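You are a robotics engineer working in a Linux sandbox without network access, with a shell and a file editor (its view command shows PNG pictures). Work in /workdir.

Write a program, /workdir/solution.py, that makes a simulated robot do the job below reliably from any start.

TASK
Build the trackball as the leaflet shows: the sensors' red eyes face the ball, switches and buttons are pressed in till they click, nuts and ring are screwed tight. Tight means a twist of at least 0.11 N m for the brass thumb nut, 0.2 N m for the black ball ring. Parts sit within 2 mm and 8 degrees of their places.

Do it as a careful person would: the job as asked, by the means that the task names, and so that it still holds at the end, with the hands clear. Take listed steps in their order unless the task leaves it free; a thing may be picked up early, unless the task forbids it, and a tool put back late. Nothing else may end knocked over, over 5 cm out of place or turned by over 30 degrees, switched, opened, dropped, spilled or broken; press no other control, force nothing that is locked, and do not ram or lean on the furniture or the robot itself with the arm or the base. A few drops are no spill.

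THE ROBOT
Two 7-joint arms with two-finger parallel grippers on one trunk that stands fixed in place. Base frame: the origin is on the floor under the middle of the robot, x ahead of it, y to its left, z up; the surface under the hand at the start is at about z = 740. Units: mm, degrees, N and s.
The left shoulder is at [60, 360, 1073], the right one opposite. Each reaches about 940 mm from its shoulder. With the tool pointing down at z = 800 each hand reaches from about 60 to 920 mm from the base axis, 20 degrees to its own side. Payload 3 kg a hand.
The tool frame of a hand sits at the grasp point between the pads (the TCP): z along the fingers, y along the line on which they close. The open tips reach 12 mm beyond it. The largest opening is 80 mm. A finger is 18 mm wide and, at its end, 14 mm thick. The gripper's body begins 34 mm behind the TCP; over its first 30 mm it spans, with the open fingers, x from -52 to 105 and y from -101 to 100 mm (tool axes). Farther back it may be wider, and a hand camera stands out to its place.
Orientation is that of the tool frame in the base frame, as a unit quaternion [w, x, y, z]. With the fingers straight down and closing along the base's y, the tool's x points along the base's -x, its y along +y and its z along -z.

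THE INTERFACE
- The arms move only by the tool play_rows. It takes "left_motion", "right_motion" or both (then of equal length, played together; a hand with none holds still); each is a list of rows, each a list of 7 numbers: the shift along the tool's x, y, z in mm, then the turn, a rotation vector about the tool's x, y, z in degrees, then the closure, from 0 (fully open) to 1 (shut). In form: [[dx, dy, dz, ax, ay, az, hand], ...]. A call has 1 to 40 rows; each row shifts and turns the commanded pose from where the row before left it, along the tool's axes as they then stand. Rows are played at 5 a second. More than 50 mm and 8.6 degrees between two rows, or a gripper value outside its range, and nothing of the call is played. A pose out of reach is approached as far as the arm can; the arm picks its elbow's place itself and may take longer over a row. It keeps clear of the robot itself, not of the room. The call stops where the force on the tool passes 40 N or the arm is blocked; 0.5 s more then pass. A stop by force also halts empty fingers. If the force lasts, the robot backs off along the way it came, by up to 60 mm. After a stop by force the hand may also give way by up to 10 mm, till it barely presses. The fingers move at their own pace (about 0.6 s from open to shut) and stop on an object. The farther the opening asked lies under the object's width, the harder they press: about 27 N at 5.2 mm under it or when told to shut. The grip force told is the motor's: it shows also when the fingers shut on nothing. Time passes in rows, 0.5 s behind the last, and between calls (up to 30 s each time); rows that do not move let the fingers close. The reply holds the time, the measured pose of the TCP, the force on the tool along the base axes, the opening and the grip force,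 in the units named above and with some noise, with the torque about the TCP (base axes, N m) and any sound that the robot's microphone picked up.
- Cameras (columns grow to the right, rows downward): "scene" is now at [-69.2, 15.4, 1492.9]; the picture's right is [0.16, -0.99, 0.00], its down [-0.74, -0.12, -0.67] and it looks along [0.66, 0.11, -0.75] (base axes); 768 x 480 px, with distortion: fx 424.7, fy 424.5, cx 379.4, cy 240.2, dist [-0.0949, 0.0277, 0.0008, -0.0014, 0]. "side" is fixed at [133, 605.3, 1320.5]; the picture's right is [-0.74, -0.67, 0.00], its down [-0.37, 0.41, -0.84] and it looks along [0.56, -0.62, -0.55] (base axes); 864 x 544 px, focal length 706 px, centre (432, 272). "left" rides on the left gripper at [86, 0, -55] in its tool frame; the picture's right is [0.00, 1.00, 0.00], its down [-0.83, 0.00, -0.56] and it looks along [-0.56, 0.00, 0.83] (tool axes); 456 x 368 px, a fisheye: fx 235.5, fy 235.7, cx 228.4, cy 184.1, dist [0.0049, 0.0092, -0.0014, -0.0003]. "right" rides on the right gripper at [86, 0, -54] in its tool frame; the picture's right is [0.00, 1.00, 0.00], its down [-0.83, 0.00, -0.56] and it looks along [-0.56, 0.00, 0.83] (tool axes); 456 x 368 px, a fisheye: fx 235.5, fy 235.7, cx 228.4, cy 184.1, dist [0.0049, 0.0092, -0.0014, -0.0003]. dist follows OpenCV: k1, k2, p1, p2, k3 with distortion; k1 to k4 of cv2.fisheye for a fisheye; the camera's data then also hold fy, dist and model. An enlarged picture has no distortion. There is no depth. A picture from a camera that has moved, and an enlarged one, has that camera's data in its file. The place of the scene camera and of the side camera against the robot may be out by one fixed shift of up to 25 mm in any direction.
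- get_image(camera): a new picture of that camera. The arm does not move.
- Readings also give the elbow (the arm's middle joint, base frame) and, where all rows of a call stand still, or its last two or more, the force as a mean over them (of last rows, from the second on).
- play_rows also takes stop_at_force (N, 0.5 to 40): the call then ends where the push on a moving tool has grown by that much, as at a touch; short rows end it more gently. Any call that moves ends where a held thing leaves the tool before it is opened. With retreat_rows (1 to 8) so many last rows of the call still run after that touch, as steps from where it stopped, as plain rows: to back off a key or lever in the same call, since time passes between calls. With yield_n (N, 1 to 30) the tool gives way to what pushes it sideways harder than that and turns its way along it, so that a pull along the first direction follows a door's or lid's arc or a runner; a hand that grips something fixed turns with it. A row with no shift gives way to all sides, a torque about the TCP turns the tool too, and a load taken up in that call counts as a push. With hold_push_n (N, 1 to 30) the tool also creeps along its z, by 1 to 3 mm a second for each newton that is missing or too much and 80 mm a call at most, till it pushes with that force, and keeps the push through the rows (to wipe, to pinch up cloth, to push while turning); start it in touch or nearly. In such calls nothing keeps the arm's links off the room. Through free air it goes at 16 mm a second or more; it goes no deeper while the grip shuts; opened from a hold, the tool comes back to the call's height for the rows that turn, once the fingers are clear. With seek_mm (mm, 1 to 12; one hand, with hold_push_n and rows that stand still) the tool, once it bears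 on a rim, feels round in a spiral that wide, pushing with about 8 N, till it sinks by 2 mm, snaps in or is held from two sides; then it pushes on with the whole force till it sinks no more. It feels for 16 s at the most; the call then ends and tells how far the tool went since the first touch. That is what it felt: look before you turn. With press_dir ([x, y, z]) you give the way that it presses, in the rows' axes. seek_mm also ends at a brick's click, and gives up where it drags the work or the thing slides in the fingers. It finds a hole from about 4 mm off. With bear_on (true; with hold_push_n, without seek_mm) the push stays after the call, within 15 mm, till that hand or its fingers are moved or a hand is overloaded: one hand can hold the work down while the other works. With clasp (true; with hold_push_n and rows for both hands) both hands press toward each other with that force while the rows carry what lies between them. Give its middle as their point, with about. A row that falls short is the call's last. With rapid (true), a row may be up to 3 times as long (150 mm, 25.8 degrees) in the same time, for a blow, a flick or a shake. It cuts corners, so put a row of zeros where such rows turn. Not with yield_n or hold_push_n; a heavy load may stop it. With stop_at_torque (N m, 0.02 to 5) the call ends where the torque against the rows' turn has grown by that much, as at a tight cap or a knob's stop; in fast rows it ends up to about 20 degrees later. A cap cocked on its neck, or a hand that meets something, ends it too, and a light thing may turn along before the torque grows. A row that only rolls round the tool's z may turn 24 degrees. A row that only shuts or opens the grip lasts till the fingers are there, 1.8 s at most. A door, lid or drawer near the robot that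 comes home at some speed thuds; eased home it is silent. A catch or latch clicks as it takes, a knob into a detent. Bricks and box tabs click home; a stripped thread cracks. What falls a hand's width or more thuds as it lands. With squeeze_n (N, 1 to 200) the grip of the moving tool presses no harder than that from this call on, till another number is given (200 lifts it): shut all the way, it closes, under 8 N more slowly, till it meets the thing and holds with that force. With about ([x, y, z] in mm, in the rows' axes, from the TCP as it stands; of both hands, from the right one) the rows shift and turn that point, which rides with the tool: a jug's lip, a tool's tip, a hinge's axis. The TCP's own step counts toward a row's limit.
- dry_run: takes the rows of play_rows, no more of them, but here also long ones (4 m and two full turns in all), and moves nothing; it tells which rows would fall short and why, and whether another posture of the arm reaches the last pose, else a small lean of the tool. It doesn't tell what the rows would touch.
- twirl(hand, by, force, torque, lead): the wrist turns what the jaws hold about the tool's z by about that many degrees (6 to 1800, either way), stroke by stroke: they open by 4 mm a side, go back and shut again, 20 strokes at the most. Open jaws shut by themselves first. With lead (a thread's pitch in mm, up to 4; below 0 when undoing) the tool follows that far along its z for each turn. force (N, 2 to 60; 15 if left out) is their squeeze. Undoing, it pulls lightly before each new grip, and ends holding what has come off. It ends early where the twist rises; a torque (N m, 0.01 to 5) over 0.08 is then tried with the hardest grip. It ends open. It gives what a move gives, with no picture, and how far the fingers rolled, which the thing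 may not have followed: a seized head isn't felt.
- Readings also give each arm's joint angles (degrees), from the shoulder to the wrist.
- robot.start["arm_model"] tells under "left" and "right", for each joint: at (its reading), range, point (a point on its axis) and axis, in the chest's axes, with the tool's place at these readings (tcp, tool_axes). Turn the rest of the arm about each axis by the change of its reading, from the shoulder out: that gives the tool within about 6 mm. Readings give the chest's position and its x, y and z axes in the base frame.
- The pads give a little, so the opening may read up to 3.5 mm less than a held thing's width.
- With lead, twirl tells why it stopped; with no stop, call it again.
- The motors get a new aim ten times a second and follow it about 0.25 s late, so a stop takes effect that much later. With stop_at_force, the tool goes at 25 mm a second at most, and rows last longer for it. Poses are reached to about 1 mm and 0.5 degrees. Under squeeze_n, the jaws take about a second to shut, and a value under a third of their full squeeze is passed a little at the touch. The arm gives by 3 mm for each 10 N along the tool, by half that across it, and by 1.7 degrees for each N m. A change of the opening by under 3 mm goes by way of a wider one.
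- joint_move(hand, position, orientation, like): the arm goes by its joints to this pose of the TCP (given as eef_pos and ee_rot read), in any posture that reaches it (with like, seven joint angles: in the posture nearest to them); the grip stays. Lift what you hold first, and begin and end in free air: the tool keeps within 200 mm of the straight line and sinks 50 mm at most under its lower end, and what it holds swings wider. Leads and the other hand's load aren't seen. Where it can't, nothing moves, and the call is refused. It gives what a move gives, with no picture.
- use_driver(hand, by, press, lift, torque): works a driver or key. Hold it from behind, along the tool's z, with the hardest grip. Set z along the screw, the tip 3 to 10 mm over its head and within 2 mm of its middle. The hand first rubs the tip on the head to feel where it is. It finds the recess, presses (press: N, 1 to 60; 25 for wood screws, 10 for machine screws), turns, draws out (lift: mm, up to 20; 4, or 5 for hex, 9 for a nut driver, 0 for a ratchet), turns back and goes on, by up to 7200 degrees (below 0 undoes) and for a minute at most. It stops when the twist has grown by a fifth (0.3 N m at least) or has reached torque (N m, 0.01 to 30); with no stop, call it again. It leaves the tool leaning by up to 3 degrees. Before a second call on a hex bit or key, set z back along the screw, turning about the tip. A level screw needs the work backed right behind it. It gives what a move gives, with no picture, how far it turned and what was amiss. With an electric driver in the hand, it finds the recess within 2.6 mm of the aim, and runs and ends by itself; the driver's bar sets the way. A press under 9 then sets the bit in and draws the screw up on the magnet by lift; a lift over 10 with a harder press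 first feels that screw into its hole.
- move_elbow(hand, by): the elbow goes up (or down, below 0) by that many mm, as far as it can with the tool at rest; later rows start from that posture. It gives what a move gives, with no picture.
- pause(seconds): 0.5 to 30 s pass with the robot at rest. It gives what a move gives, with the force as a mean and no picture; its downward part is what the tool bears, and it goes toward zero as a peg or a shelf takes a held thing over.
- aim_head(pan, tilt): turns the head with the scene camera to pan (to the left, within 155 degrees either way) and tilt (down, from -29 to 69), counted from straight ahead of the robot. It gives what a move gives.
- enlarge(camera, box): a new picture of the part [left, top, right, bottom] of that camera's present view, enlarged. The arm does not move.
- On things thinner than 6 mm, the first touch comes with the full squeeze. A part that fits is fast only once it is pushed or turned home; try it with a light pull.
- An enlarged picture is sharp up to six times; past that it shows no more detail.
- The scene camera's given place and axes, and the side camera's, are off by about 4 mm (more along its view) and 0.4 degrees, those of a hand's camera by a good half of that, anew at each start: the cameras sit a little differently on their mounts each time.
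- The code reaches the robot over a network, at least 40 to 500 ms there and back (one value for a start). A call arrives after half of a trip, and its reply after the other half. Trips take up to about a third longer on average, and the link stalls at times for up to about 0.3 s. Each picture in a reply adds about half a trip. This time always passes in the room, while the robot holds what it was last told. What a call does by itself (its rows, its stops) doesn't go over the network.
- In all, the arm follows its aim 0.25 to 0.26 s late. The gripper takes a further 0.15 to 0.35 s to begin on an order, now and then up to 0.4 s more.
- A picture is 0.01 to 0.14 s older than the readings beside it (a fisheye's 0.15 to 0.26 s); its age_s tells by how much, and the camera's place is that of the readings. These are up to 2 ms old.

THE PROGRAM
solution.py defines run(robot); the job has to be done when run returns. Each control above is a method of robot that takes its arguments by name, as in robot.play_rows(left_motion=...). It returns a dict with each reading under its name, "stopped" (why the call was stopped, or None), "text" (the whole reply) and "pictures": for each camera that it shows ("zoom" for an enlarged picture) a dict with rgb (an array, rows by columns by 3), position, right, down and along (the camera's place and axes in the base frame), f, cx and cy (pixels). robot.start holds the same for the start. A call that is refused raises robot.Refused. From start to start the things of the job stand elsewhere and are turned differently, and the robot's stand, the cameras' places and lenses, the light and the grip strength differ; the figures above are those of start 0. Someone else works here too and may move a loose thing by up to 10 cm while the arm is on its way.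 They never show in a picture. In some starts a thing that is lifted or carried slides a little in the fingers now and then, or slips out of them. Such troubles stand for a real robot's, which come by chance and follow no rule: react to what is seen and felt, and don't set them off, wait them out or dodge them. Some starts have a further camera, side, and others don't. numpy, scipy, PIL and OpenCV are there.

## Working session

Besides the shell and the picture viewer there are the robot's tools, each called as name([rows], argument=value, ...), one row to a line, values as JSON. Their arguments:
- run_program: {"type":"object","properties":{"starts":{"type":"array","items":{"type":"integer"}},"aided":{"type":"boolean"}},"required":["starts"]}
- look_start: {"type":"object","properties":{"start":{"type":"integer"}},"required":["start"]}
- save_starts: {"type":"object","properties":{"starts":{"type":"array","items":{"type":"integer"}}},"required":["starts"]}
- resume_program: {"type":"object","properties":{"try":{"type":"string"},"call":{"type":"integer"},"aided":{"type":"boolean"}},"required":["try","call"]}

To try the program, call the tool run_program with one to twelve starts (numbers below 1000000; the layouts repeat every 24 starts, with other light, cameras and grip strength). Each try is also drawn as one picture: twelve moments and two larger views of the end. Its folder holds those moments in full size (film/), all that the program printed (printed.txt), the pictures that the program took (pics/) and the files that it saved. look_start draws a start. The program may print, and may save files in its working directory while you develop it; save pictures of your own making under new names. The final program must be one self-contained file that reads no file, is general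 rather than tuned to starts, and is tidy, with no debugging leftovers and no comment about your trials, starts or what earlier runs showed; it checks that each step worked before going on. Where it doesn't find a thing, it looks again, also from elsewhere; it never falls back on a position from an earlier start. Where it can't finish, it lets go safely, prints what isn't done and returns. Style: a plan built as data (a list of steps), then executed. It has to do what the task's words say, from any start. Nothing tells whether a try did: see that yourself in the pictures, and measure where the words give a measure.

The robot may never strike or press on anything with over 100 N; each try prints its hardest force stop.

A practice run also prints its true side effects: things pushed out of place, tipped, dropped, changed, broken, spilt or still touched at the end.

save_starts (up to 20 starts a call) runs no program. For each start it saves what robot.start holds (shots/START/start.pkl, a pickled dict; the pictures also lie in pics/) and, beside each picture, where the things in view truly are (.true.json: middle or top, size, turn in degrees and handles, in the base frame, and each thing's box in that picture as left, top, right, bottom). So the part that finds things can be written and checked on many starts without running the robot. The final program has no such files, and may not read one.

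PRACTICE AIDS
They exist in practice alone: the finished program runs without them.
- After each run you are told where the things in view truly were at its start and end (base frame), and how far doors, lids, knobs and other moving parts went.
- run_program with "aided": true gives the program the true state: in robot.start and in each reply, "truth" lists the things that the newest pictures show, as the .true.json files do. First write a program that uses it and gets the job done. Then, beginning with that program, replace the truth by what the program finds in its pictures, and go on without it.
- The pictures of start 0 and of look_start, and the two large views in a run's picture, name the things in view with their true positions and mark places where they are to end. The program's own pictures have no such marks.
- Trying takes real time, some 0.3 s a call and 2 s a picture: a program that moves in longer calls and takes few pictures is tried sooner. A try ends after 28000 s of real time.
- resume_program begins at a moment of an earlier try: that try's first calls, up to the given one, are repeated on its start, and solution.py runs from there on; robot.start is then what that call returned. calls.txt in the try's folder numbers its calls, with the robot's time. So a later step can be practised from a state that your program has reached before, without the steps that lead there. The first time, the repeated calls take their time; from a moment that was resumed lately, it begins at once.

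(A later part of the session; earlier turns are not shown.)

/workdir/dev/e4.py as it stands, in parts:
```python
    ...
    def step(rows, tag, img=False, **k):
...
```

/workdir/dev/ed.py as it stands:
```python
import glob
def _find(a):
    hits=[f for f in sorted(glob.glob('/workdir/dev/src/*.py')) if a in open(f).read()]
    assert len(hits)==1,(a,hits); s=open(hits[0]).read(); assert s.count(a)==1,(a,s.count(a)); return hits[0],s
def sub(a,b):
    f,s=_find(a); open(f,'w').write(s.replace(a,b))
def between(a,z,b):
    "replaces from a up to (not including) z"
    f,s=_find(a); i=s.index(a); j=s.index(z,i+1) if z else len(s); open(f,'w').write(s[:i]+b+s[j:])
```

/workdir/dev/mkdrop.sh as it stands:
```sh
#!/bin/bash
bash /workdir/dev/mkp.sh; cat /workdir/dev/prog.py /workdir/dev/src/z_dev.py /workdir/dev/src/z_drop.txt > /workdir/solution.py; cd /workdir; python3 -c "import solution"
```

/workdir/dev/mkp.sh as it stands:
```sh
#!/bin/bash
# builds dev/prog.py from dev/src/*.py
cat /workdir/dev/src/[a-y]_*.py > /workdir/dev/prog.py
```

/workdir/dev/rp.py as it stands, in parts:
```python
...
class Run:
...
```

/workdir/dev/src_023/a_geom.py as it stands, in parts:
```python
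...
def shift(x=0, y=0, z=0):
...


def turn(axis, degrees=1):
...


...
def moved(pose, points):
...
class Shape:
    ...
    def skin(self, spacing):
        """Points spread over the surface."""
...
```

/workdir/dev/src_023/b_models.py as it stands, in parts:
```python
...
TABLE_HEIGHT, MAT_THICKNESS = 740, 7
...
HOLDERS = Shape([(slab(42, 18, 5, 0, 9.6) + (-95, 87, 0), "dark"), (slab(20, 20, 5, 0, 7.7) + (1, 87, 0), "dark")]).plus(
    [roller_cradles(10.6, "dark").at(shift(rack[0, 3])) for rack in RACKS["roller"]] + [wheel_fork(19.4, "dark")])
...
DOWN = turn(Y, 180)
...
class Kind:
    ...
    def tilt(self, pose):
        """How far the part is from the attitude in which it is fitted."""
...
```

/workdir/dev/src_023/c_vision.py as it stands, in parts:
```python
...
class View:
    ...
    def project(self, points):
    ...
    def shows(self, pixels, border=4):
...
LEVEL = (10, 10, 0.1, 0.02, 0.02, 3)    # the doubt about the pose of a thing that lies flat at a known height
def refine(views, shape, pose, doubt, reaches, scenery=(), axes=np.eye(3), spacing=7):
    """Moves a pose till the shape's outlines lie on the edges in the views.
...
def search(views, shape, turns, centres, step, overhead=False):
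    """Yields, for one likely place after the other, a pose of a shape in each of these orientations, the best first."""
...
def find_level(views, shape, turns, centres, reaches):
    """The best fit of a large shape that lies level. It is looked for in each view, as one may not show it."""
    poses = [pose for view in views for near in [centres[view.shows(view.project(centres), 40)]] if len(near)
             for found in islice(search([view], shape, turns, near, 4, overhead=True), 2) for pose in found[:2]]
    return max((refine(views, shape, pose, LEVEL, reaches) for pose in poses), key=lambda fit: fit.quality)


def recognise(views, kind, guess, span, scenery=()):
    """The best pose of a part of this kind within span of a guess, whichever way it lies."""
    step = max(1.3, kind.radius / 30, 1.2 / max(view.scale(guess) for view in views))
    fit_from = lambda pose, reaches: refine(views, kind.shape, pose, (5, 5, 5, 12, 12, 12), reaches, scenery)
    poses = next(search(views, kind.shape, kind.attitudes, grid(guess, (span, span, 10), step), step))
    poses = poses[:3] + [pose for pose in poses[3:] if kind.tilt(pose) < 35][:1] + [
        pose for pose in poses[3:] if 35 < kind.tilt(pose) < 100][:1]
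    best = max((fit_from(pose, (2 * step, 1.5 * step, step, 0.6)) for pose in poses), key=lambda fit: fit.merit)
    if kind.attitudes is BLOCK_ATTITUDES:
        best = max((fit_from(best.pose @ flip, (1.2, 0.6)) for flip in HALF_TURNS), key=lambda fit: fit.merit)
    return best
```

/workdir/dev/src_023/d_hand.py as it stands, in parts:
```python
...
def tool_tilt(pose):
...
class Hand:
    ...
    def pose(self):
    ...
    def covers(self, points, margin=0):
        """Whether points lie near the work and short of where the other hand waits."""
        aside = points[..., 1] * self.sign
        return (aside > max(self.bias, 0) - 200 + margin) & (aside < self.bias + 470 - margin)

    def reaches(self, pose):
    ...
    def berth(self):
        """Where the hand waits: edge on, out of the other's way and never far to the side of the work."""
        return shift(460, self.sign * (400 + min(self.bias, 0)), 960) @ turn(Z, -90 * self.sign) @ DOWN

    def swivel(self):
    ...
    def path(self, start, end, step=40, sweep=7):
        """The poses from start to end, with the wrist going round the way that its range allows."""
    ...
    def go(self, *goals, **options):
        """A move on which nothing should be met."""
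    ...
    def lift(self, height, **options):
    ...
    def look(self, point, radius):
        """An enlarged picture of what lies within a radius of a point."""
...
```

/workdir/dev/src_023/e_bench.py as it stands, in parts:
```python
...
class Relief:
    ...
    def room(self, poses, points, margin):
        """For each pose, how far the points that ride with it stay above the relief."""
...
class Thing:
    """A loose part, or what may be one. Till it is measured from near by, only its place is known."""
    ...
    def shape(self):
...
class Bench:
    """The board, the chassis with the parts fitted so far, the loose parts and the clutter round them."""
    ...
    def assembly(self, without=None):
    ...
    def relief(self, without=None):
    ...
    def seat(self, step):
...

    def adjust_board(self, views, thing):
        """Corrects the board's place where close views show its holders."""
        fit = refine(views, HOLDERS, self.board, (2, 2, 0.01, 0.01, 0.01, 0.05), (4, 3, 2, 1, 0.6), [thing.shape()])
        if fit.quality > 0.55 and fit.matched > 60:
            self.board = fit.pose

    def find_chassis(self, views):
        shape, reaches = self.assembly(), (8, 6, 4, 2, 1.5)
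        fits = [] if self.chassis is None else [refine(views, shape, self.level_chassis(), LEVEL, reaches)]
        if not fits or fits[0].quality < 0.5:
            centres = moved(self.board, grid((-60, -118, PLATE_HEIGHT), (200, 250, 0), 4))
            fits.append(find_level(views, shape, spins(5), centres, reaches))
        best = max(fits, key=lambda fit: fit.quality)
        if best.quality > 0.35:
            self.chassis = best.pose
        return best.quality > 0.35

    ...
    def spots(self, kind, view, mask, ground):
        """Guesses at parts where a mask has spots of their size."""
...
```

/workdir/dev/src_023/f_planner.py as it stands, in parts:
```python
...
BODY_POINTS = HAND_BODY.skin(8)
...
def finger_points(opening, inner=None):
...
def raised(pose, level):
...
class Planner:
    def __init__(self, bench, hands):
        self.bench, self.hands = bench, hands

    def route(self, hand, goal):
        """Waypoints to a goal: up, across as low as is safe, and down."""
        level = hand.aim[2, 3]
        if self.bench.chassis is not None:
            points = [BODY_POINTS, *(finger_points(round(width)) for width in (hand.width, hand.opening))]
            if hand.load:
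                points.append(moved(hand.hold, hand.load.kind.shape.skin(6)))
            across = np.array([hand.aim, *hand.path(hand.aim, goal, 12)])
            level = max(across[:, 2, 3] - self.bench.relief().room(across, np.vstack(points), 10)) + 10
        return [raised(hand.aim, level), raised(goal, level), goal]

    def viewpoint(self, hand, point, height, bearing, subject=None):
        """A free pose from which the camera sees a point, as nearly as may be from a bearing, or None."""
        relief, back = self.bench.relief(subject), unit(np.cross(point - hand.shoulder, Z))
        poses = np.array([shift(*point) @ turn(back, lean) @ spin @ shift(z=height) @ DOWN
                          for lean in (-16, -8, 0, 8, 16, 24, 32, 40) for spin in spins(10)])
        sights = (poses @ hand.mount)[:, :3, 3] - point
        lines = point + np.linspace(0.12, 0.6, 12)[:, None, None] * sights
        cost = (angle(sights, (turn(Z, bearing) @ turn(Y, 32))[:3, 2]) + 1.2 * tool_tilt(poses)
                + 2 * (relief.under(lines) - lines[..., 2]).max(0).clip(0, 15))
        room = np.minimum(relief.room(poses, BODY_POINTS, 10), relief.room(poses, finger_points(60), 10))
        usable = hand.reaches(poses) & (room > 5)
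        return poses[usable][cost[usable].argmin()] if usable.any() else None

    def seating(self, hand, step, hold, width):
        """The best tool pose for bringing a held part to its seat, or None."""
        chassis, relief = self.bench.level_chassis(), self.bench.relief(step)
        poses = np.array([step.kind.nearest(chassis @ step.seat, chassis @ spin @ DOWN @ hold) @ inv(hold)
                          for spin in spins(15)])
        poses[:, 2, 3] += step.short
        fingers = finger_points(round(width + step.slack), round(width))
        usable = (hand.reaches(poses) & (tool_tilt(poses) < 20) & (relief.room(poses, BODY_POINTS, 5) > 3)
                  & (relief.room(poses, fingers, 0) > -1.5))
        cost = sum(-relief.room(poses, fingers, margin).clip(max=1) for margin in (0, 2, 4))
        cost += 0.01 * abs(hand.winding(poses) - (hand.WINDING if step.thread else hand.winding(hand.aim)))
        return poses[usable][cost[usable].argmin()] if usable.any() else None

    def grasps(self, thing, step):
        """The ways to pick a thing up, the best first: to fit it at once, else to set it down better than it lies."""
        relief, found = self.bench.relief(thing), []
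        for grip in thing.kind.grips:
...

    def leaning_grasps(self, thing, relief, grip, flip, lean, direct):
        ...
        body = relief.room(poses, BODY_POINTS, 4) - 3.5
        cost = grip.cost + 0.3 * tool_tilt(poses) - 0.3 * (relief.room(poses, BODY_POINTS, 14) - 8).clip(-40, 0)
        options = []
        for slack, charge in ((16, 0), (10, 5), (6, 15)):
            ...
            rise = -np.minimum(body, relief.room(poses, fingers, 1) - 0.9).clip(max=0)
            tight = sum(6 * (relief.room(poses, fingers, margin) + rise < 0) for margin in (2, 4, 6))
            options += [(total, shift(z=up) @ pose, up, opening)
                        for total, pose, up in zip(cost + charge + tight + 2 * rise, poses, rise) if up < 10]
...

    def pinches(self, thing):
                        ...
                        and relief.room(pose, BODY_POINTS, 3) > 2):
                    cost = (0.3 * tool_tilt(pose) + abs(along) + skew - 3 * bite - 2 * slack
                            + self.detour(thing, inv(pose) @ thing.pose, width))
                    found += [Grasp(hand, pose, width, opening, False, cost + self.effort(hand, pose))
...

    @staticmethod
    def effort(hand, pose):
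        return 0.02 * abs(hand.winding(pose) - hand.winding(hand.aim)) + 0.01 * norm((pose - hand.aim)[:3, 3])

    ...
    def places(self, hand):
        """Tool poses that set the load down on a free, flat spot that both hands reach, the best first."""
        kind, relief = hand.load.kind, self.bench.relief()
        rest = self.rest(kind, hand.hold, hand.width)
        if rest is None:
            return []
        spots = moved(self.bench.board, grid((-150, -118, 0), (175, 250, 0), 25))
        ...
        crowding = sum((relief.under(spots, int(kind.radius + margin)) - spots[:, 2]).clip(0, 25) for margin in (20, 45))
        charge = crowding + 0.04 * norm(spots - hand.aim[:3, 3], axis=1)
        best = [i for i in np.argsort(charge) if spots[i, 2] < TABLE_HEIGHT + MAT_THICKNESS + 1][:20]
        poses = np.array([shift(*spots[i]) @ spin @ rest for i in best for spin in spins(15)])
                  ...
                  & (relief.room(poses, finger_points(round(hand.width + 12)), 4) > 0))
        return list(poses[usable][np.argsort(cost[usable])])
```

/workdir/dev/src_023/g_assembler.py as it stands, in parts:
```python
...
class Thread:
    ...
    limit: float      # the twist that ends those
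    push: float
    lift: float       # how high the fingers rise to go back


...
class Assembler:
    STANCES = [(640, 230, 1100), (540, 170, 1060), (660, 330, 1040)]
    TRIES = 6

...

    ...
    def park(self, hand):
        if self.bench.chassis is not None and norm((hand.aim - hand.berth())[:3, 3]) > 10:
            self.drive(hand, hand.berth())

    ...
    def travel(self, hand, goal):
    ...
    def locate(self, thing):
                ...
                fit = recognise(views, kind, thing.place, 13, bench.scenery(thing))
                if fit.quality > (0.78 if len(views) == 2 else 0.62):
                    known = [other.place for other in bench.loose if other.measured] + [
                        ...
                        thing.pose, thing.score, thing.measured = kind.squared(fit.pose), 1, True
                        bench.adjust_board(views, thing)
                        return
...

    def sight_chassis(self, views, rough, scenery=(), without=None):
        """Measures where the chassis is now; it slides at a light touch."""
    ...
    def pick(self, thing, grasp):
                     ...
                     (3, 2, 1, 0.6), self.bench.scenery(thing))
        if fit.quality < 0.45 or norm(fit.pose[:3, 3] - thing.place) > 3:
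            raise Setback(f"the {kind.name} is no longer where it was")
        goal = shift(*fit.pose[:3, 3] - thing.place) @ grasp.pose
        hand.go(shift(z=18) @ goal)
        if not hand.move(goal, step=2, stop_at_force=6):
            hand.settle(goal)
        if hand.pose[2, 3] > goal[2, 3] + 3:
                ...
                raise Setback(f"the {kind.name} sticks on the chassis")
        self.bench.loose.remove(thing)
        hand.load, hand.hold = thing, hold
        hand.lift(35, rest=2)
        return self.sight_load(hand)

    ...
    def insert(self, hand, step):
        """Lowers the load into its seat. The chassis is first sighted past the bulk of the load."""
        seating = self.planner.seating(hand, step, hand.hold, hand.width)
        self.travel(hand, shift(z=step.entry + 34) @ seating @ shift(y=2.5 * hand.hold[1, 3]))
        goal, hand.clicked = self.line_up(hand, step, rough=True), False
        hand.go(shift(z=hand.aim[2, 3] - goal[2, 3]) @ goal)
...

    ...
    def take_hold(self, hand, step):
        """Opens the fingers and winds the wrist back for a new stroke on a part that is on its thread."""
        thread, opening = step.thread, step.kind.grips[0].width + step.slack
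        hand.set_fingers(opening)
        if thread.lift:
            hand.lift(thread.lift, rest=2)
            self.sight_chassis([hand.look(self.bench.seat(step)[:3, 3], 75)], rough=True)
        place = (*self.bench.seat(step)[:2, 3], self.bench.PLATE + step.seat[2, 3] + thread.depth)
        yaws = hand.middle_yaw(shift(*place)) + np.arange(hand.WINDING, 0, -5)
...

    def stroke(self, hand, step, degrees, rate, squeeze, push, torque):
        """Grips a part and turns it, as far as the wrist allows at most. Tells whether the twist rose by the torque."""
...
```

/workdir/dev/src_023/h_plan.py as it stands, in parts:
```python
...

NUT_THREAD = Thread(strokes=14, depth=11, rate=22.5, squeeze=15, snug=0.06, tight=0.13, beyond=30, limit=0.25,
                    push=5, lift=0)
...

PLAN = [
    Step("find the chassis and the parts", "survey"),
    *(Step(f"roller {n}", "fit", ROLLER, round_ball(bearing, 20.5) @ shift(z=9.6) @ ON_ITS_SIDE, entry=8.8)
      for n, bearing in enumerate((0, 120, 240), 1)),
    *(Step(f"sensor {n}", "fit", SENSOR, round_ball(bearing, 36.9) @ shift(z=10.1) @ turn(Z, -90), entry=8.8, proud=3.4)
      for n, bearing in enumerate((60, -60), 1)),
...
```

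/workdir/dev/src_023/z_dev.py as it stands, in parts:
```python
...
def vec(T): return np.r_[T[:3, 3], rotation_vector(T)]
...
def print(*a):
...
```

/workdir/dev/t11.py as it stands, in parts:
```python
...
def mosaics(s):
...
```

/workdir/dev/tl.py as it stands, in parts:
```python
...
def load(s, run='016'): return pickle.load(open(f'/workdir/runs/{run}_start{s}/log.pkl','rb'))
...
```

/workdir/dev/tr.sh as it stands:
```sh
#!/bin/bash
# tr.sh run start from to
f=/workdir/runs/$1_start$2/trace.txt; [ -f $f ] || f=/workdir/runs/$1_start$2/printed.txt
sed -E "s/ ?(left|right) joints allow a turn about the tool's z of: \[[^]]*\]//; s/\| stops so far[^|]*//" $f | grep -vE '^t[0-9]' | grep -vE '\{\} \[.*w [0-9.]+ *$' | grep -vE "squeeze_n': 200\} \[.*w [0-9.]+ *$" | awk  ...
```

```bash
cd /workdir/dev; cat > e1.py <<'E'
from ed import *
# 1 lift before winding back
sub('''    push: float
    lift: float       # how high the fingers rise to go back
''','''    push: float
''')
sub('''        if thread.lift:
            hand.lift(thread.lift, rest=2)
            self.sight_chassis([hand.look(self.bench.seat(step)[:3, 3], 75)], rough=True)
''','''        hand.lift(20, rest=2)
        self.sight_chassis([hand.look(self.bench.seat(step)[:3, 3], 75)], rough=True)
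''')
sub('''        """Opens the fingers and winds the wrist back for a new stroke on a part that is on its thread."""''',
    '''        """Opens the fingers and, above a part that is on its thread, winds the wrist back for a new stroke."""''')
between('NUT_THREAD = ','PLAN = [','''NUT_THREAD = Thread(strokes=14, depth=11, rate=22.5, squeeze=15, snug=0.06, tight=0.13, beyond=30, limit=0.25, push=5)
RING_THREAD = Thread(strokes=8, depth=10.5, rate=12, squeeze=200, snug=0.1, tight=0.36, beyond=12, limit=0.42, push=12)

''')
# 2 berth
sub('self.bias + 470 - margin','self.bias + 400 - margin')
sub('''        return shift(460, self.sign * (400 + min(self.bias, 0)), 960) @ turn(Z, -90 * self.sign) @ DOWN
''','''        return shift(560, self.sign * (400 + min(self.bias, 0)), 960) @ turn(Z, -90 * self.sign) @ DOWN

    def parked(self):
        return norm((self.aim - self.berth())[:3, 3]) < 10
''')
sub('''        if self.bench.chassis is not None and norm((hand.aim - hand.berth())[:3, 3]) > 10:
''','''        if self.bench.chassis is not None and not hand.parked():
''')
between('''        """Waypoints to a goal: up, across''','''    def viewpoint''','''        """Waypoints to a goal: up, across as low as is safe, and down.

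        From its berth a hand comes in over the work before it leans far, so that the elbow does not swing out.
        """
        start = hand.aim
        if hand.parked() and tool_tilt(goal) > 20:
            start = shift(600, hand.sign * (hand.bias + 120), 950) @ DOWN
        level = start[2, 3]
        if self.bench.chassis is not None:
            points = [BODY_POINTS, *(finger_points(round(width)) for width in (hand.width, hand.opening))]
            if hand.load:
                points.append(moved(hand.hold, hand.load.kind.shape.skin(6)))
            across = np.array([start, *hand.path(start, goal, 12)])
            level = max(across[:, 2, 3] - self.bench.relief().room(across, np.vstack(points), 10)) + 10
        return [raised(start, level), raised(goal, level), goal]

''')
# 3 hidden at the last look
sub('''        if fit.quality < 0.45 or norm(fit.pose[:3, 3] - thing.place) > 3:
''','''        if fit.total < 25:    # the gripper or a neighbour hides it from here
            fit.pose = thing.pose
        elif fit.quality < 0.45 or norm(fit.pose[:3, 3] - thing.place) > 3:
''')
# 4 failed grasps
sub('''        self.bench, self.hands = bench, hands
''','''        self.bench, self.hands = bench, hands
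        self.failed = []    # the tool poses of grasps that have not worked
''')
sub('''        cost = grip.cost + 0.3 * tool_tilt(poses) - 0.3 * (relief.room(poses, BODY_POINTS, 14) - 8).clip(-40, 0)
''','''        cost = (grip.cost + 0.3 * tool_tilt(poses) + self.distrust(poses)
                - 0.3 * (relief.room(poses, BODY_POINTS, 14) - 8).clip(-40, 0))
''')
sub('''            tight = sum(6 * (relief.room(poses, fingers, margin) + rise < 0) for margin in (2, 4, 6))
''','''            tight = sum(fine * (relief.room(poses, fingers, gap) + rise < 0) for gap, fine in ((2, 20), (4, 6), (6, 6)))
''')
sub('''                    cost = (0.3 * tool_tilt(pose) + abs(along) + skew - 3 * bite - 2 * slack
''','''                    cost = (0.3 * tool_tilt(pose) + abs(along) + skew - 3 * bite - 2 * slack + self.distrust(pose)
''')
sub('''    @staticmethod
    def effort(''','''    def distrust(self, poses):
        """What it costs that grasps much like these have failed."""
        alike = ((norm(poses[..., :3, 3] - other[:3, 3], axis=-1) < 8) & (abs(poses[..., :3, 1] @ other[:3, 1]) > 0.98)
                 & (poses[..., :3, 2] @ other[:3, 2] > 0.96) for other in self.failed)
        return 100 * sum(alike) ** 2

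    @staticmethod
    def effort(''')
sub('''        hand.go(shift(z=18) @ goal)
''','''        hand.go(shift(z=18) @ goal)
        self.planner.failed.append(goal)    # till the thing is in the hand
''')
sub('''        self.bench.loose.remove(thing)
        hand.load, hand.hold = thing, hold
''','''        self.planner.failed.pop()
        self.bench.loose.remove(thing)
        hand.load, hand.hold = thing, hold
''')
sub('TRIES = 6','TRIES = 9')
between('''    def adjust_board''','''    def find_chassis''','''    def adjust(self, views, thing):
        """Corrects the places of the board and the chassis where close views of a thing show them too."""
        def corrected(shape, pose, turning):
            fit = refine(views, shape, pose, (2, 2, 0.01, 0.01, 0.01, turning), (4, 3, 2, 1, 0.6), [thing.shape()])
            return fit.pose if fit.quality > 0.55 and fit.matched > 60 else pose

        self.board, self.chassis = corrected(HOLDERS, self.board, 0.05), corrected(self.assembly(), self.chassis, 0.3)

''')
sub('bench.adjust_board(views, thing)','bench.adjust(views, thing)')
# 5, 6 places
sub('''        charge = crowding + 0.04 * norm(spots - hand.aim[:3, 3], axis=1)
''','''        off_mat = spots[:, 2] < TABLE_HEIGHT + 1    # where grey parts are hard to see
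        charge = crowding + 0.04 * norm(spots - hand.aim[:3, 3], axis=1) + 40 * off_mat * (not kind.colour)
''')
sub('''        return list(poses[usable][np.argsort(cost[usable])])
''','''        poses = list(poses[usable][np.argsort(cost[usable])])
        if kind.tilt(rest @ hand.hold) < 20:
            return poses
        next_grasps = lambda pose: self.grasps(Thing(kind, pose @ hand.hold, measured=True), None)
        return sorted(poses[::len(poses) // 20 + 1],
                      key=lambda pose: min((grasp.cost for grasp in next_grasps(pose)), default=1000) // 50)
''')
sub('''        """Tool poses that set the load down on a free, flat spot that both hands reach, the best first."""
''','''        """Tool poses that set the load down on a free, flat spot that both hands reach, the best first.

        For a part that is not left upright, the best are those from which the next grasp turns it farthest.
        """
''')
sub('(0.78 if len(views) == 2 else 0.62)','(0.78 if len(views) == 2 else 0.58)')
# 7 parallax
between('''    """The best fit of a large shape that lies level.''','''def recognise''','''    """The best fit of a large shape that lies level. It is looked for in each view, as one may not show it."""
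    poses = []
    for view in views:
        shown = centres[view.shows(view.project(centres), 40)]
        for found in islice(search([view], shape, turns, shown, 4, overhead=True), 2 if len(shown) else 0):
            near = shown[norm(shown - found[0][:3, 3], axis=1) < 40]
            poses += found[:2] + next(search([view], shape, turns, near, 4))[:2]
    return max((refine(views, shape, pose, LEVEL, reaches) for pose in poses), key=lambda fit: fit.quality)


''')
E
python3 e1.py && bash mkp.sh && cat t41.py && cat > t48.py <<'E'
from rp import *
r=Run('023_start51'); M=r.mosaics(495); views=[v for v,_ in M]
steps=PLAN[1:9]+[PLAN[10]]; b=Bench(); b.seated={s:s.seat for s in steps}; b.board=shift(732,38,747)
t0=time.time(); print(b.find_chassis(views), vec(b.chassis), time.time()-t0)
E
python3 t48.py; time python3 t15.py 0 1 2 2>&1 | cut -c1-200 | head -60
```

```text
from rp import *
import re
from multiprocessing import Pool
def one(s):
    r=Run(s); out=[]; b=Bench()
    for l in open(f'/workdir/runs/{s}/trace.txt'):
        m=re.match(r'\[(\d+) t\d+\] stock ',l)
        if not m or (out and '35' not in s): continue
        n=int(m[1]); t0=time.time(); ok=b.take_stock(r.mosaics(n))
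        T=[t for e in r.log[n-8:n+1] if isinstance(e[2],dict) for t in e[2].get('truth',[])]
        bad=[(t.kind.name,t.place.round(),round(t.score,2)) for t in b.loose if not any(t.kind.name in u['name'] and norm((u['centre']-t.place)[:2])<13 for u in T)]
        out.append(f'{s} {n} {ok} {time.time()-t0:.1f}s {vec(b.board)[[0,1,5]]} {vec(b.chassis)[[0,1,5]]} {len(b.loose)} {bad} '+str([(t['centre'],t['tilt'],t.get('turn')) for t in T if 'chassis' in t['name']][:1]))
    return out
with Pool(2) as p:
    for o in p.imap(one,sys.argv[1:]): print('\n'.join(o),flush=True)
True [615.04 -59.58 759.4    0.     0.   -12.22] 13.846984624862671
== start 0 [633.71  18.6  759.37]
roller 1     [664. 138. 759.] tilt 0 | l c16 tilt0 w-25 op26 D 0.3s seat w-16 yaw-90 room5.0/5.0
roller 2     [617. 138. 759.] tilt 0 | l c14 tilt0 w-23 op26 D 0.3s seat w-76 yaw-150 room5.0/-1.5
roller 3     [570. 139. 759.] tilt 0 | l c15 tilt0 w-21 op26 D 0.3s seat w46 yaw-30 room5.0/-1.5
sensor 1     [ 745. -107.  757.] tilt 0 | r c7 tilt0 w-115 op34 D 1.1s seat w-19 yaw60 room5.3/2.6
sensor 2     [ 644. -209.  758.] tilt 1 | r c4 tilt1 w26 op34 D 1.2s seat w46 yaw120 room5.3/2.6
scroll wheel [732. 138. 763.] tilt 0 | l c5 tilt0 w-117 op25 D 0.7s seat w-103 yaw-180 room2.8/2.8
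switch 1     [495. 189. 749.] tilt 1 | l c14 tilt1 w-103 op26 D 1.5s seat w-15 yaw-90 room3.0/3.0
switch 2     [704. 339. 749.] tilt 1 | l c19 tilt1 w-4 op26 D 1.4s seat w-10 yaw-90 room3.0/3.0
cover        [ 603. -110.  773.] tilt 0 | l c3 tilt0 w-96 op46 D 0.5s seat w77 yaw0 room3.4/2.6
thumb nut 1  [566. 180. 756.] tilt 0 | l c3 tilt0 w131 op34 D 1.1s seat w139 yaw60 room13.1/12.3
thumb nut 2  [741. -11. 757.] tilt 0 | l c3 tilt0 w83 op34 D 0.9s seat w145 yaw75 room13.1/13.1
thumb nut 3  [ 593. -210.  756.] tilt 0 | r c4 tilt0 w26 op34 D 1.0s seat w137 yaw-150 room13.1/10.9
ball         [792. 194. 769.] tilt 0 | l c5 tilt0 w43 op60 D 1.0s seat w45 yaw-30 room1.9/1.9
ball ring    [ 760. -166.  753.] tilt 1 | r c5 tilt1 w-23 op74 D 0.8s seat w118 yaw-165 room4.6/4.6
button 1     [397. 170. 749.] tilt 0 | r c3 tilt0 w125 op44 D 1.0s seat w143 yaw-135 room2.8/2.7
button 2     [498. 286. 749.] tilt 0 | l c3 tilt0 w-95 op44 D 1.0s seat w-145 yaw135 room2.8/2.7
== start 1 [632.97  18.79 759.38]
roller 1     [664. 138. 759.] tilt 0 | l c16 tilt0 w-25 op26 D 0.3s seat w-16 yaw-90 room5.0/5.0
roller 2     [616. 138. 759.] tilt 0 | l c14 tilt0 w-23 op26 D 0.3s seat w-76 yaw-150 room5.0/5.0
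roller 3     [569. 138. 759.] tilt 0 | l c15 tilt0 w-21 op26 D 0.3s seat w46 yaw-30 room5.0/5.0
sensor 1     [779.  61. 758.] tilt 1 | l c19 tilt1 w97 op24 D 0.9s seat w42 yaw-30 room-0.6/-1.7
sensor 2     [493.  69. 750.] tilt 0 | l c10 tilt0 w-110 op28 D 1.2s seat w16 yaw-60 room5.3/2.6
scroll wheel [732. 138. 763.] tilt 0 | l c3 tilt0 w63 op25 D 0.6s seat w77 yaw0 room2.8/2.8
switch 1     [664. 262. 755.] tilt 0 | l c29 tilt0 w-13 op26 D 1.3s seat w-15 yaw-90 room3.0/3.0
switch 2     [697. 320. 748.] tilt 0 | l c31 tilt0 w-21 op26 D 1.3s seat w-10 yaw-90 room3.0/3.0
cover        [ 517. -115.  772.] tilt 4 | l c4 tilt4 w72 op46 D 0.6s seat w72 yaw0 room3.0/2.5
thumb nut 1  [730. 178. 756.] tilt 0 | l c3 tilt0 w17 op34 D 1.0s seat w139 yaw60 room13.1/11.4
thumb nut 2  [775. 173. 756.] tilt 0 | l c4 tilt0 w70 op34 D 1.0s seat w145 yaw75 room13.1/13.1
thumb nut 3  [ 610. -216.  756.] tilt 0 | r c5 tilt0 w27 op34 D 1.1s seat w137 yaw-150 room13.1/13.1
ball         [776. 258. 769.] tilt 0 | l c4 tilt0 w-22 op60 D 1.0s seat w-15 yaw-90 room1.9/1.9
ball ring    [ 680. -190.  752.] tilt 1 | r c7 tilt1 w43 op74 D 1.0s seat w118 yaw-165 room4.6/4.6
button 1     [508.  22. 753.] tilt 51 | r c118 tilt21 w91 op44 - 0.8s -> [432.  44. 749.] tool30 part0 0.3s | r c0 tilt0 w118 op44 D 1.0s seat w143 yaw-135 room2.8/2.7
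button 2     [495. 362. 749.] tilt 0 | l c6 tilt0 w-88 op44 D 1.1s seat w-145 yaw135 room2.8/2.7
== start 2 [633.09  19.62 759.38]
roller 1     [665. 138. 759.] tilt 0 | l c10 tilt0 w-25 op26 D 0.2s seat w-16 yaw-90 room5.0/5.0
roller 2     [616. 138. 759.] tilt 0 | l c8 tilt0 w-23 op26 D 0.3s seat w-76 yaw-150 room5.0/5.0
roller 3     [570. 138. 759.] tilt 0 | l c9 tilt0 w-21 op26 D 0.3s seat w46 yaw-30 room5.0/-1.5
sensor 1     [634. -71. 757.] tilt 0 | l c1 tilt0 w44 op34 D 1.1s seat w132 yaw60 room5.3/2.6
sensor 2     [ 617. -170.  757.] tilt 0 | r c4 tilt0 w11 op34 D 1.1s seat w-134 yaw-60 room5.3/2.6
scroll wheel [732. 138. 763.] tilt 0 | l c5 tilt0 w-117 op25 D 0.6s seat w-103 yaw-180 room2.8/2.8
switch 1     [662. 188. 756.] tilt 0 | l c16 tilt0 w-26 op26 D 1.1s seat w-15 yaw-90 room3.0/3.0
switch 2     [762. 184. 755.] tilt 1 | l c107 tilt1 w85 op36 - 1.1s -> [457. 170. 748.] tool0 part0 0.2s | l c14 tilt0 w-4 op26 D 2.0s seat w-10 yaw-90 room3.0/3.0
cover        [ 524. -144.  773.] tilt 0 | l c2 tilt0 w2 op46 D 0.6s seat w72 yaw0 room3.9/2.6
thumb nut 1  [490.  -9. 749.] tilt 90 | l c167 tilt30 w75 op34 - 0.6s -> [433. -30. 750.] tool48 part12 0.3s | l c0 tilt0 w76 op34 D 1.1s seat w139 yaw60 room13.1/12.6
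thumb nut 2  [ 785. -165.  756.] tilt 0 | r c5 tilt0 w-35 op34 D 1.0s seat w147 yaw-135 room13.1/13.1
thumb nut 3  [ 743. -223.  756.] tilt 0 | r c7 tilt0 w23 op34 D 1.2s seat w137 yaw-150 room13.1/13.1
ball         [702. 278. 769.] tilt 0 | l c3 tilt0 w-53 op60 D 1.1s seat w-45 yaw-120 room1.9/1.9
ball ring    [ 717. -109.  752.] tilt 1 | r c4 tilt1 w42 op74 D 0.9s seat w118 yaw-165 room4.6/4.6
button 1     [758.  19. 756.] tilt 0 | l c8 tilt0 w62 op44 D 0.9s seat w120 yaw45 room2.8/2.7
button 2     [576. 328. 749.] tilt 0 | l c8 tilt0 w144 op44 D 1.1s seat w35 yaw-45 room2.8/2.7
real	0m51.216s
user	0m50.122s
sys	0m1.266s
```

```bash
cd /workdir/dev; python3 - <<'E'
from ed import *
sub('''        """Whether points lie near the work and short of where the other hand waits."""''','''        """Whether points lie short of where the other hand waits and near the work; on the right stands a wall."""''')
sub('self.bias + 400 - margin','self.bias + 440 + 40 * self.sign - margin')
E
for s in 54 55 57; do echo "== $s"; grep -n '!!\|DROP' ../runs/023_start$s/trace.txt | cut -c1-170; done
```

```text
== 54
22:[51 t98] DROP roller speed 16 row 18 at [648.74 -61.88 811.8 ]
23:[52 t98] !! roller 2: injected drop
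56:[116 t222] DROP sensor speed 40 row 8 at [626.87 -23.45 811.87]
57:[116 t222] !! sensor 1: injected drop
119:[223 t444] !! scroll wheel: no loose wheel is to be seen
194:[328 t663] !! cover: it stopped 3.0 mm short of its seat
373:[626 t1340] DROP ring speed 40 row 4 at [ 739.97 -246.32  824.79]
374:[627 t1340] !! ball ring: injected drop
431:[726 t1549] DROP button speed 40 row 6 at [666.14 114.69 818.95]
432:[726 t1549] !! button 2: injected drop
472:[790 t1675] !! The trackball is built.
== 55
10:[40 t80] DROP roller speed 16 row 0 at [664.3  238.   806.79]
11:[41 t80] !! roller 1: injected drop
147:[259 t507] DROP switch speed 40 row 2 at [706.9  142.49 810.15]
148:[259 t507] !! switch 2: injected drop
157:[284 t562] !! switch 2: the fingers shut to 0.0 mm on the switch
207:[358 t708] !! cover: the cover is no longer in the fingers
233:[415 t830] DROP nut speed 16 row 14 at [559.96 120.55 839.5 ]
234:[415 t830] !! thumb nut 1: injected drop
282:[503 t1034] DROP nut speed 40 row 6 at [718.09  72.04 818.35]
283:[503 t1034] !! thumb nut 2: injected drop
291:[525 t1080] !! thumb nut 2: the nut is no longer where it was
299:[546 t1123] !! thumb nut 2: the nut is no longer where it was
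307:[568 t1166] !! thumb nut 2: the nut is no longer where it was
315:[589 t1208] !! thumb nut 2: the nut is no longer where it was
323:[610 t1249] !! thumb nut 2: the nut is no longer where it was
324:[614 t1258] !! Not done: thumb nut 2, thumb nut 3, ball, ball ring, button 1, button 2, look over the trackball
== 57
113:[197 t314] DROP switch speed 16 row 7 at [522.51 244.62 802.33]
114:[197 t314] !! switch 1: injected drop
163:[308 t522] DROP switch speed 40 row 7 at [705.26 305.28 808.35]
164:[308 t522] !! switch 2: injected drop
200:[363 t611] DROP cover speed 16 row 3 at [675.03   0.51 827.55]
201:[364 t611] !! cover: injected drop
212:[394 t660] !! cover: the right hand fell short of its aim
222:[418 t703] !! cover: the cover is no longer where it was
233:[457 t791] !! cover: no loose cover is to be seen
317:[616 t1095] DROP nut speed 40 row 19 at [725.15  84.07 829.58]
318:[616 t1095] !! thumb nut 2: injected drop
483:[914 t1660] DROP button speed 40 row 1 at [515.62 105.3  823.1 ]
484:[914 t1660] !! button 1: injected drop
512:[968 t1747] DROP button speed 40 row 5 at [719.64 218.72 825.46]
513:[968 t1747] !! button 2: injected drop
543:[1006 t1811] !! The trackball is built.
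```

```bash
cd /workdir/dev; ./tr.sh 023 54 195 232 330;  ./tr.sh 023 54 312 340; echo; ./tr.sh 023 55 345 385; echo; ./tr.sh 023 57 360 490 200
```

```text
[197 t384]   recognise sensor 2 q0.92 [749.01 173.08 757.47] tilt 1
[198 t384]   grasp left c7 [748.99 173.21 772.97] tilt1 wind128 w18 op34 direct True
[199 t394]   swivel left 106 tilt 1 bend 46
[202 t399]      l {'stop_at_force': 6} [749.0, 173.2, 772.6] F [-0.5, 1.2, 0.6] Tz -0.05 w 34.2 
[205 t402]   load True q0.97 [-1.25 -0.   14.06] w 17.2 tilt 0.1
[207 t409]   load True q0.97 [-1.32 -0.05 14.14] w 17.2 tilt 0.3
[208 t409]   chassis q0.84 453 [632.78 -79.81 759.25   0.02  -0.02   0.55]
[208 t409]   goal [ 677.08 -110.35  783.51] tilt 1.0 off [ 1.42 -0.55 41.99]
[210 t414]      l {'stop_at_force': 6} [676.5, -110.5, 796.9] F [-0.5, -0.9, -1.1] Tz -0.02 w 17.2 
[211 t414]   load True q0.97 [-1.4  -0.07 14.17] w 17.2 tilt 0.4
[212 t414]   chassis q0.85 373 [632.89 -79.49 759.02   0.04   0.01   0.27]
[212 t414]   goal [ 677.07 -110.24  783.29] tilt 1.3 off [-0.57 -0.26 13.61]
[213 t418]      l {'stop_at_force': 5} [677.5, -111.0, 788.2] F [0.5, -0.4, -0.2] Tz -0.04 w 17.2 stopped in row 9 (left hand): the force 
[214 t427]      l {'hold_push_n': 8, 'seek_mm': 2} [677.4, -111.1, 783.9] F [0.1, 1.0, 0.8] Tz -0.01 w 17.2 the left tool went since the first touch: [0.2, 0.0, 0.1] | stopped in row 5 (left hand): it sank and bears again, or is held from two sides; the commanded pose is now the measured one
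[217 t430]   chassis q0.72 452 [632.45 -79.05 759.26   0.03  -0.02  -0.01]
[217 t430]   sits sensor 2 True q0.93 71 [ 0.43 -0.45  0.59 -0.43 -0.38 -0.28]
[217 t430] == fit scroll wheel
[221 t440]   recognise wheel 2 q0.36 [731.15  38.33 760.38] tilt 7
[223 t444]   recognise wheel 3 q0.21 [732.35  38.2  754.99] tilt 1
[223 t444] !! scroll wheel: no loose wheel is to be seen
[223 t444] == recover scroll wheel
[312 t628]   grasp right c2 [ 566.64 -174.96  777.09] tilt0 wind-68 w30 op46 direct True
[316 t638]      r {'stop_at_force': 6} [566.6, -175.7, 777.3] F [-1.1, 0.2, -0.3] Tz -0.01 w 45.8 
[319 t642]   load True q0.78 [-25.91 -35.86   4.6 ] w 29.4 tilt 0.4
[320 t650]   swivel right 95 tilt 1 bend 45
[321 t650]   load True q0.73 [-25.84 -35.85   4.56] w 29.4 tilt 0.2
[322 t650]   chassis q0.81 273 [631.86 -78.42 759.24   0.03  -0.02  -0.42]
[322 t650]   goal [ 657.42 -114.46  789.59] tilt 0.3 off [ 0.18 89.06 42.71]
[324 t656]      r {'stop_at_force': 6} [658.7, -115.0, 803.7] F [0.4, 0.3, -0.2] Tz 0.0 w 29.4 
[325 t656]   load True q0.83 [-25.77 -35.87   4.47] w 29.4 tilt 0.2
[326 t656]   chassis q0.00 0 [631.86 -78.42 759.24   0.03  -0.02  -0.42]
[326 t656]   goal [ 657.34 -114.48  789.52] tilt 0.3 off [ 1.36 -0.52 14.18]
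[327 t659]      r {'stop_at_force': 5} [657.7, -113.8, 799.6] F [-0.4, -0.6, 0.5] Tz 0.0 w 29.4 stopped in row 5 (right hand): the force 
[328 t663]      r {'hold_push_n': 8, 'seek_mm': 2} [657.3, -114.6, 792.5] F [0.6, -1.6, 0.9] Tz 0.03 w 29.4 the right tool went since the first touch: [-0.3, -0.7, -6.4] | stopped in row 5 (right hand): it sank
[328 t663] !! cover: it stopped 3.0 mm short of its seat
[330 t666]      r {'stop_at_force': 6} [658.2, -114.3, 804.3] F [-0.5, -0.7, -1.3] Tz -0.02 w 29.3 
[331 t666]   load True q0.72 [-25.98 -35.95   4.43] w 29.3 tilt 0.3
[332 t666]   chassis q0.00 0 [631.86 -78.42 759.24   0.03  -0.02  -0.42]
[332 t666]   goal [ 657.45 -114.62  789.55] tilt 0.4 off [ 0.75  0.32 14.75]
[333 t671]      r {'stop_at_force': 5} [657.8, -115.2, 791.5] F [-0.4, 0.1, 0.8] Tz -0.02 w 29.3 stopped in row 9 (right hand): the force 
[334 t688]      r {'hold_push_n': 8, 'seek_mm': 3} [653.0, -118.4, 789.0] F [4.4, -7.8, 6.8] Tz -0.38 w 29.4 the right tool went since the first touch: [-4.6, -3.1, -2.1]
[338 t694]   chassis q0.78 202 [626.85 -82.53 759.18  -0.    -0.04   1.24]
[338 t694]   sits cover True q0.94 223 [-0.06  0.08 -0.03 -0.14 -0.16 -0.05]
[338 t694] == fit thumb nut 1

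[346 t683]   chassis q0.88 551 [627.23 120.43 759.38   0.01  -0.    -0.01]
[346 t683]   sits roller 1 True q0.75 40 [ 0.01 -0.08 -0.2  -0.08  0.    0.56]
[346 t683]   sits roller 2 True q0.83 43 [ 0.46 -0.12 -0.15 -0.06  0.11 -0.38]
[346 t683]   sits roller 3 True q0.70 39 [ 0.03 -0.76  0.28  0.11  0.19 -0.4 ]
[346 t683]   sits sensor 1 True q0.80 31 [ 0.19 -0.32  0.2  -0.7   0.27 -0.99]
[346 t683]   sits sensor 2 True q0.88 36 [ 0.51 -0.32  0.58 -0.15 -0.25 -0.26]
[346 t683]   sits scroll wheel True q0.92 48 [-0.27  0.13  0.03  0.46 -0.    0.05]
[346 t683]   sits switch 1 True q0.87 27 [ 0.09 -0.34  0.11 -0.47  0.05  0.06]
[346 t683]   sits switch 2 True q0.85 23 [-0.01 -0.18  0.02  0.42  0.71 -0.44]
[346 t683] == fit cover
[350 t692]   recognise cover 2 q0.97 [567.97  -6.79 772.64] tilt 0
[351 t692]   grasp left c2 [544.21  30.54 777.63] tilt0 wind76 w30 op46 direct True
[355 t702]      l {'stop_at_force': 6} [545.3, 31.7, 777.3] F [-0.5, 0.6, 0.1] Tz 0.04 w 45.7 
[356 t704]      l {'stop_at_force': 4} [544.1, 30.0, 777.4] F [0.5, 0.3, -0.7] Tz -0.04 w 45.7 
[358 t708] !! cover: the cover is no longer in the fingers
[358 t708] == recover cover
[372 t723] stock True [627.21 119.99 759.4   -0.    -0.    -0.01] [('cover', 564, -5, 0.95), ('ball', 501, 427, 0.87), ('ring', 758, -67, 0.64), ('button', 501, 219, 1.01), ('button', 505, 298, 0.95), ('nut', 6
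[372 t723] == fit cover
[377 t746]   recognise cover 2 q0.98 [564.31  -4.36 772.37] tilt 0
[378 t746]   grasp right c3 [541.62  33.63 777.36] tilt0 wind91 w30 op46 direct True
[379 t754]   swivel right 114 tilt 0 bend 35
[382 t759]      r {'stop_at_force': 6} [542.3, 33.9, 777.7] F [0.0, 0.3, 0.2] Tz 0.01 w 45.4 
[385 t763]   load True q0.69 [25.8  35.89  5.27] w 29.6 tilt 0.1

[360 t604]   load True q0.83 [ 25.73 -35.83   5.17] w 29.6 tilt 0.6
[363 t611] DROP cover speed 16 row 3 at [675.03   0.51 827.55]
[364 t611] !! cover: injected drop
[364 t611] == recover cover
[377 t623] stock True [682.53 120.01 759.41  -0.    -0.     0.19] [('cover', 675, -4, 0.85), ('ball', 651, 368, 0.89), ('ring', 802, -78, 0.94), ('button', 557, 116, 0.98), ('button', 809, 381, 0.69),
[377 t623] seen cover [674.0, -2.0, 762.0] tilt 0
[377 t623] == fit cover
[384 t644]   recognise cover 2 q0.99 [673.6   -2.43 772.78] tilt 0
[385 t644]   grasp right c5 [699.45 -38.32 777.86] tilt0 wind-72 w30 op46 direct True
[389 t654]      r {'stop_at_force': 6} [699.5, -37.5, 777.4] F [-0.5, -0.2, 0.0] Tz -0.02 w 45.8 
[392 t657]   load True q0.91 [26.33 35.96  4.53] w 29.4 tilt 0.1
[393 t659]      r {} [705.1, 124.6, 833.0] F [0.3, 0.5, -0.7] Tz 0.01 w 29.4 right hand out of reach, approached as far as the arm can: row 6 (row 6: the arm is stretched; short by 13.0 mm and 0.0 deg
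[394 t660]      r {} [704.0, 125.5, 832.9] F [-0.5, 0.2, -1.1] Tz 0.01 w 29.4 right hand out of reach, approached as far as the arm can: row 1 (row 1: the arm is stretched; short by 24.0 mm and 0.0 de
[394 t660] !! cover: the right hand fell short of its aim
[394 t660] == recover cover
[398 t668]      r {'stop_at_force': 4} [481.8, -64.6, 770.5] F [0.1, -0.4, 0.5] Tz 0.0 w 29.4 stopped in row 9 (right hand): the force 
[400 t671]   put down [455.57 -28.61 765.66]
[410 t678] stock True [681.6  119.5  759.4   -0.     0.     0.28] [('cover', 455, -28, 0.79), ('ball', 652, 369, 0.71), ('ring', 796, -77, 0.64), ('button', 557, 115, 0.94), ('button', 809, 381, 0.55)
[410 t678] seen cover [456.0, -29.0, 755.0] tilt 0
[410 t678] MISS nut [834.0, 99.0, 756.0] tilt 0
[410 t678] == fit cover
[415 t697]   recognise cover 2 q0.98 [455.91 -28.81 765.25] tilt 0
[416 t697]   grasp right c3 [482.01 -64.52 770.4 ] tilt0 wind100 w30 op46 direct True
[418 t703] !! cover: the cover is no longer where it was
[418 t703] == recover cover
[430 t717] stock True [681.99 117.84 759.4    0.    -0.     0.1 ] [('cover', 456, -29, 0.55), ('ball', 650, 367, 0.94), ('ring', 796, -77, 0.55), ('button', 558, 114, 0.84), ('button', 810, 381, 0.7),
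[430 t717] MISS cover [425.0, 26.0, 755.0] tilt 0
[430 t717] == fit cover
[435 t736]   recognise cover 2 q0.28 [452.37  -3.9  766.01] tilt 1
[439 t744]   recognise cover 2 q0.06 [ 423.89 -118.42  755.87] tilt 2
[444 t759]   recognise cover 2 q0.16 [874.94 333.62 757.1 ] tilt 7
[448 t768]   recognise cover 2 q0.21 [658.54 150.01 777.01] tilt 1
[452 t776]   recognise cover 2 q0.13 [693.47 219.06 760.86] tilt 4
[457 t791]   recognise cover 2 q0.15 [ 784.4  -100.61  754.58] tilt 5
[457 t791] !! cover: no loose cover is to be seen
[457 t791] == recover cover
[467 t800] stock True [682.26 119.79 759.41  -0.     0.     0.06] [('cover', 425, 23, 0.7), ('ball', 650, 367, 0.89), ('ring', 802, -79, 0.94), ('button', 557, 115, 0.98), ('button', 809, 381, 0.69), 
[467 t800] seen cover [425.0, 26.0, 755.0] tilt 0
[467 t800] == fit cover
[473 t820]   recognise cover 2 q0.89 [424.67  25.2  765.13] tilt 0
[474 t820]   grasp left c3 [449.97 -11.08 770.31] tilt0 wind-93 w30 op46 direct True
[478 t830]      l {'stop_at_force': 6} [448.5, -11.0, 770.0] F [-0.3, 0.5, 0.0] Tz -0.01 w 45.6 
[481 t833]   load True q0.69 [-25.37 -35.6    4.18] w 29.6 tilt 0.2
[483 t837]   load True q0.65 [-25.18 -35.53   3.99] w 29.6 tilt 0.4
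[484 t837]   chassis q0.80 289 [682.96 120.65 759.24   0.03  -0.01  -0.  ]
[484 t837]   goal [707.06  84.38 788.91] tilt 0.2 off [ 2.44 87.12 45.19]
[486 t842]      l {'stop_at_force': 6} [706.9, 85.1, 801.6] F [0.0, -0.5, -0.9] Tz -0.03 w 29.6 
[487 t842]   load True q0.74 [-25.07 -35.52   3.91] w 29.6 tilt 0.4
[488 t842]   chassis q0.00 0 [682.96 120.65 759.24   0.03  -0.01  -0.  ]
[488 t842]   goal [706.93  84.37 788.74] tilt 0.2 off [-0.03  0.73 12.86]
[489 t846]      l {'stop_at_force': 5} [707.1, 84.2, 789.3] F [-1.0, -0.4, -0.4] Tz 0.09 w 29.6 stopped in row 9 (left hand): the force 
```

```bash
cd /workdir/dev; python3 - <<'E'
from ed import *
sub('''        usable = (hand.reaches(poses) & (tool_tilt(poses) < 20) & (relief.room(poses, BODY_POINTS, 5) > 3)
                  & (relief.room(poses, fingers, 0) > -1.5))
''','''        usable = (hand.reaches(poses) & hand.reaches(self.lookout(step, poses, hold)) & (tool_tilt(poses) < 20)
                  & (relief.room(poses, BODY_POINTS, 5) > 3) & (relief.room(poses, fingers, 0) > -1.5))
''')
sub('''    def grasps(self, thing, step):''','''    @staticmethod
    def lookout(step, seating, hold):
        """The tool pose on the way to a seat from which the chassis is sighted past the bulk of the load."""
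        return shift(z=step.entry + 34) @ seating @ shift(y=2.5 * hold[1, 3])

    def grasps(self, thing, step):''')
sub('''        """Lowers the load into its seat. The chassis is first sighted past the bulk of the load."""''','''        """Lowers the load into its seat, feeling round for the seat if it catches on a rim."""''')
sub('''        self.travel(hand, shift(z=step.entry + 34) @ seating @ shift(y=2.5 * hand.hold[1, 3]))
''','''        self.travel(hand, self.planner.lookout(step, seating, hand.hold))
''')
E
bash mkp.sh; python3 t15.py 3 4 5 6 7 8 9 10 11 2>&1 | grep -i '==\|cover\|NO ' | cut -c1-200; bash mkdrop.sh
```

```text
== start 3 [632.47 -81.13 759.38]
cover        [ 618. -230.  772.] tilt 0 | r c4 tilt0 w119 op46 D 0.5s seat w107 yaw180 room3.1/2.5
== start 4 [632.03  20.09 759.4 ]
cover        [ 529. -142.  772.] tilt 0 | l c2 tilt0 w-28 op46 D 0.5s seat w-108 yaw180 room3.3/2.6
== start 5 [631.16 -78.37 759.41]
roller 1     [664.  38. 759.] tilt 0 | l c126 tilt15 w-17 op26 - 0.3s NO PLACE
roller 2     [616.  38. 759.] tilt 0 | l c122 tilt15 w-15 op26 - 0.3s NO PLACE
cover        [ 528. -266.  772.] tilt 0 | r c5 tilt0 w-28 op46 D 0.6s seat w107 yaw180 room3.9/2.6
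== start 6 [633.16 -78.46 759.41]
cover        [ 591. -212.  773.] tilt 0 | l c3 tilt0 w-91 op46 D 0.5s seat w83 yaw-0 room3.7/2.6
== start 7 [632.96 121.28 759.42]
cover        [568.  -7. 772.] tilt 0 | l c3 tilt0 w-104 op46 D 0.5s seat w70 yaw0 room3.8/2.6
== start 8 [631.92 -80.07 759.41]
cover        [ 545. -231.  772.] tilt 0 | r c3 tilt0 w109 op46 D 0.5s seat w-67 yaw-0 room3.2/2.5
== start 9 [682.94 120.83 759.41]
cover        [668. -30. 773.] tilt 0 | l c3 tilt0 w-106 op46 D 0.5s seat w-118 yaw-180 room3.0/2.5
== start 10 [633.69 -77.78 759.42]
cover        [ 619. -229.  773.] tilt 0 | r c4 tilt0 w119 op46 D 0.5s seat w107 yaw180 room3.1/2.5
== start 11 [633.4  -79.88 759.39]
cover        [ 539. -247.  773.] tilt 0 | r c3 tilt0 w79 op46 D 0.5s seat w107 yaw180 room3.2/2.5
```

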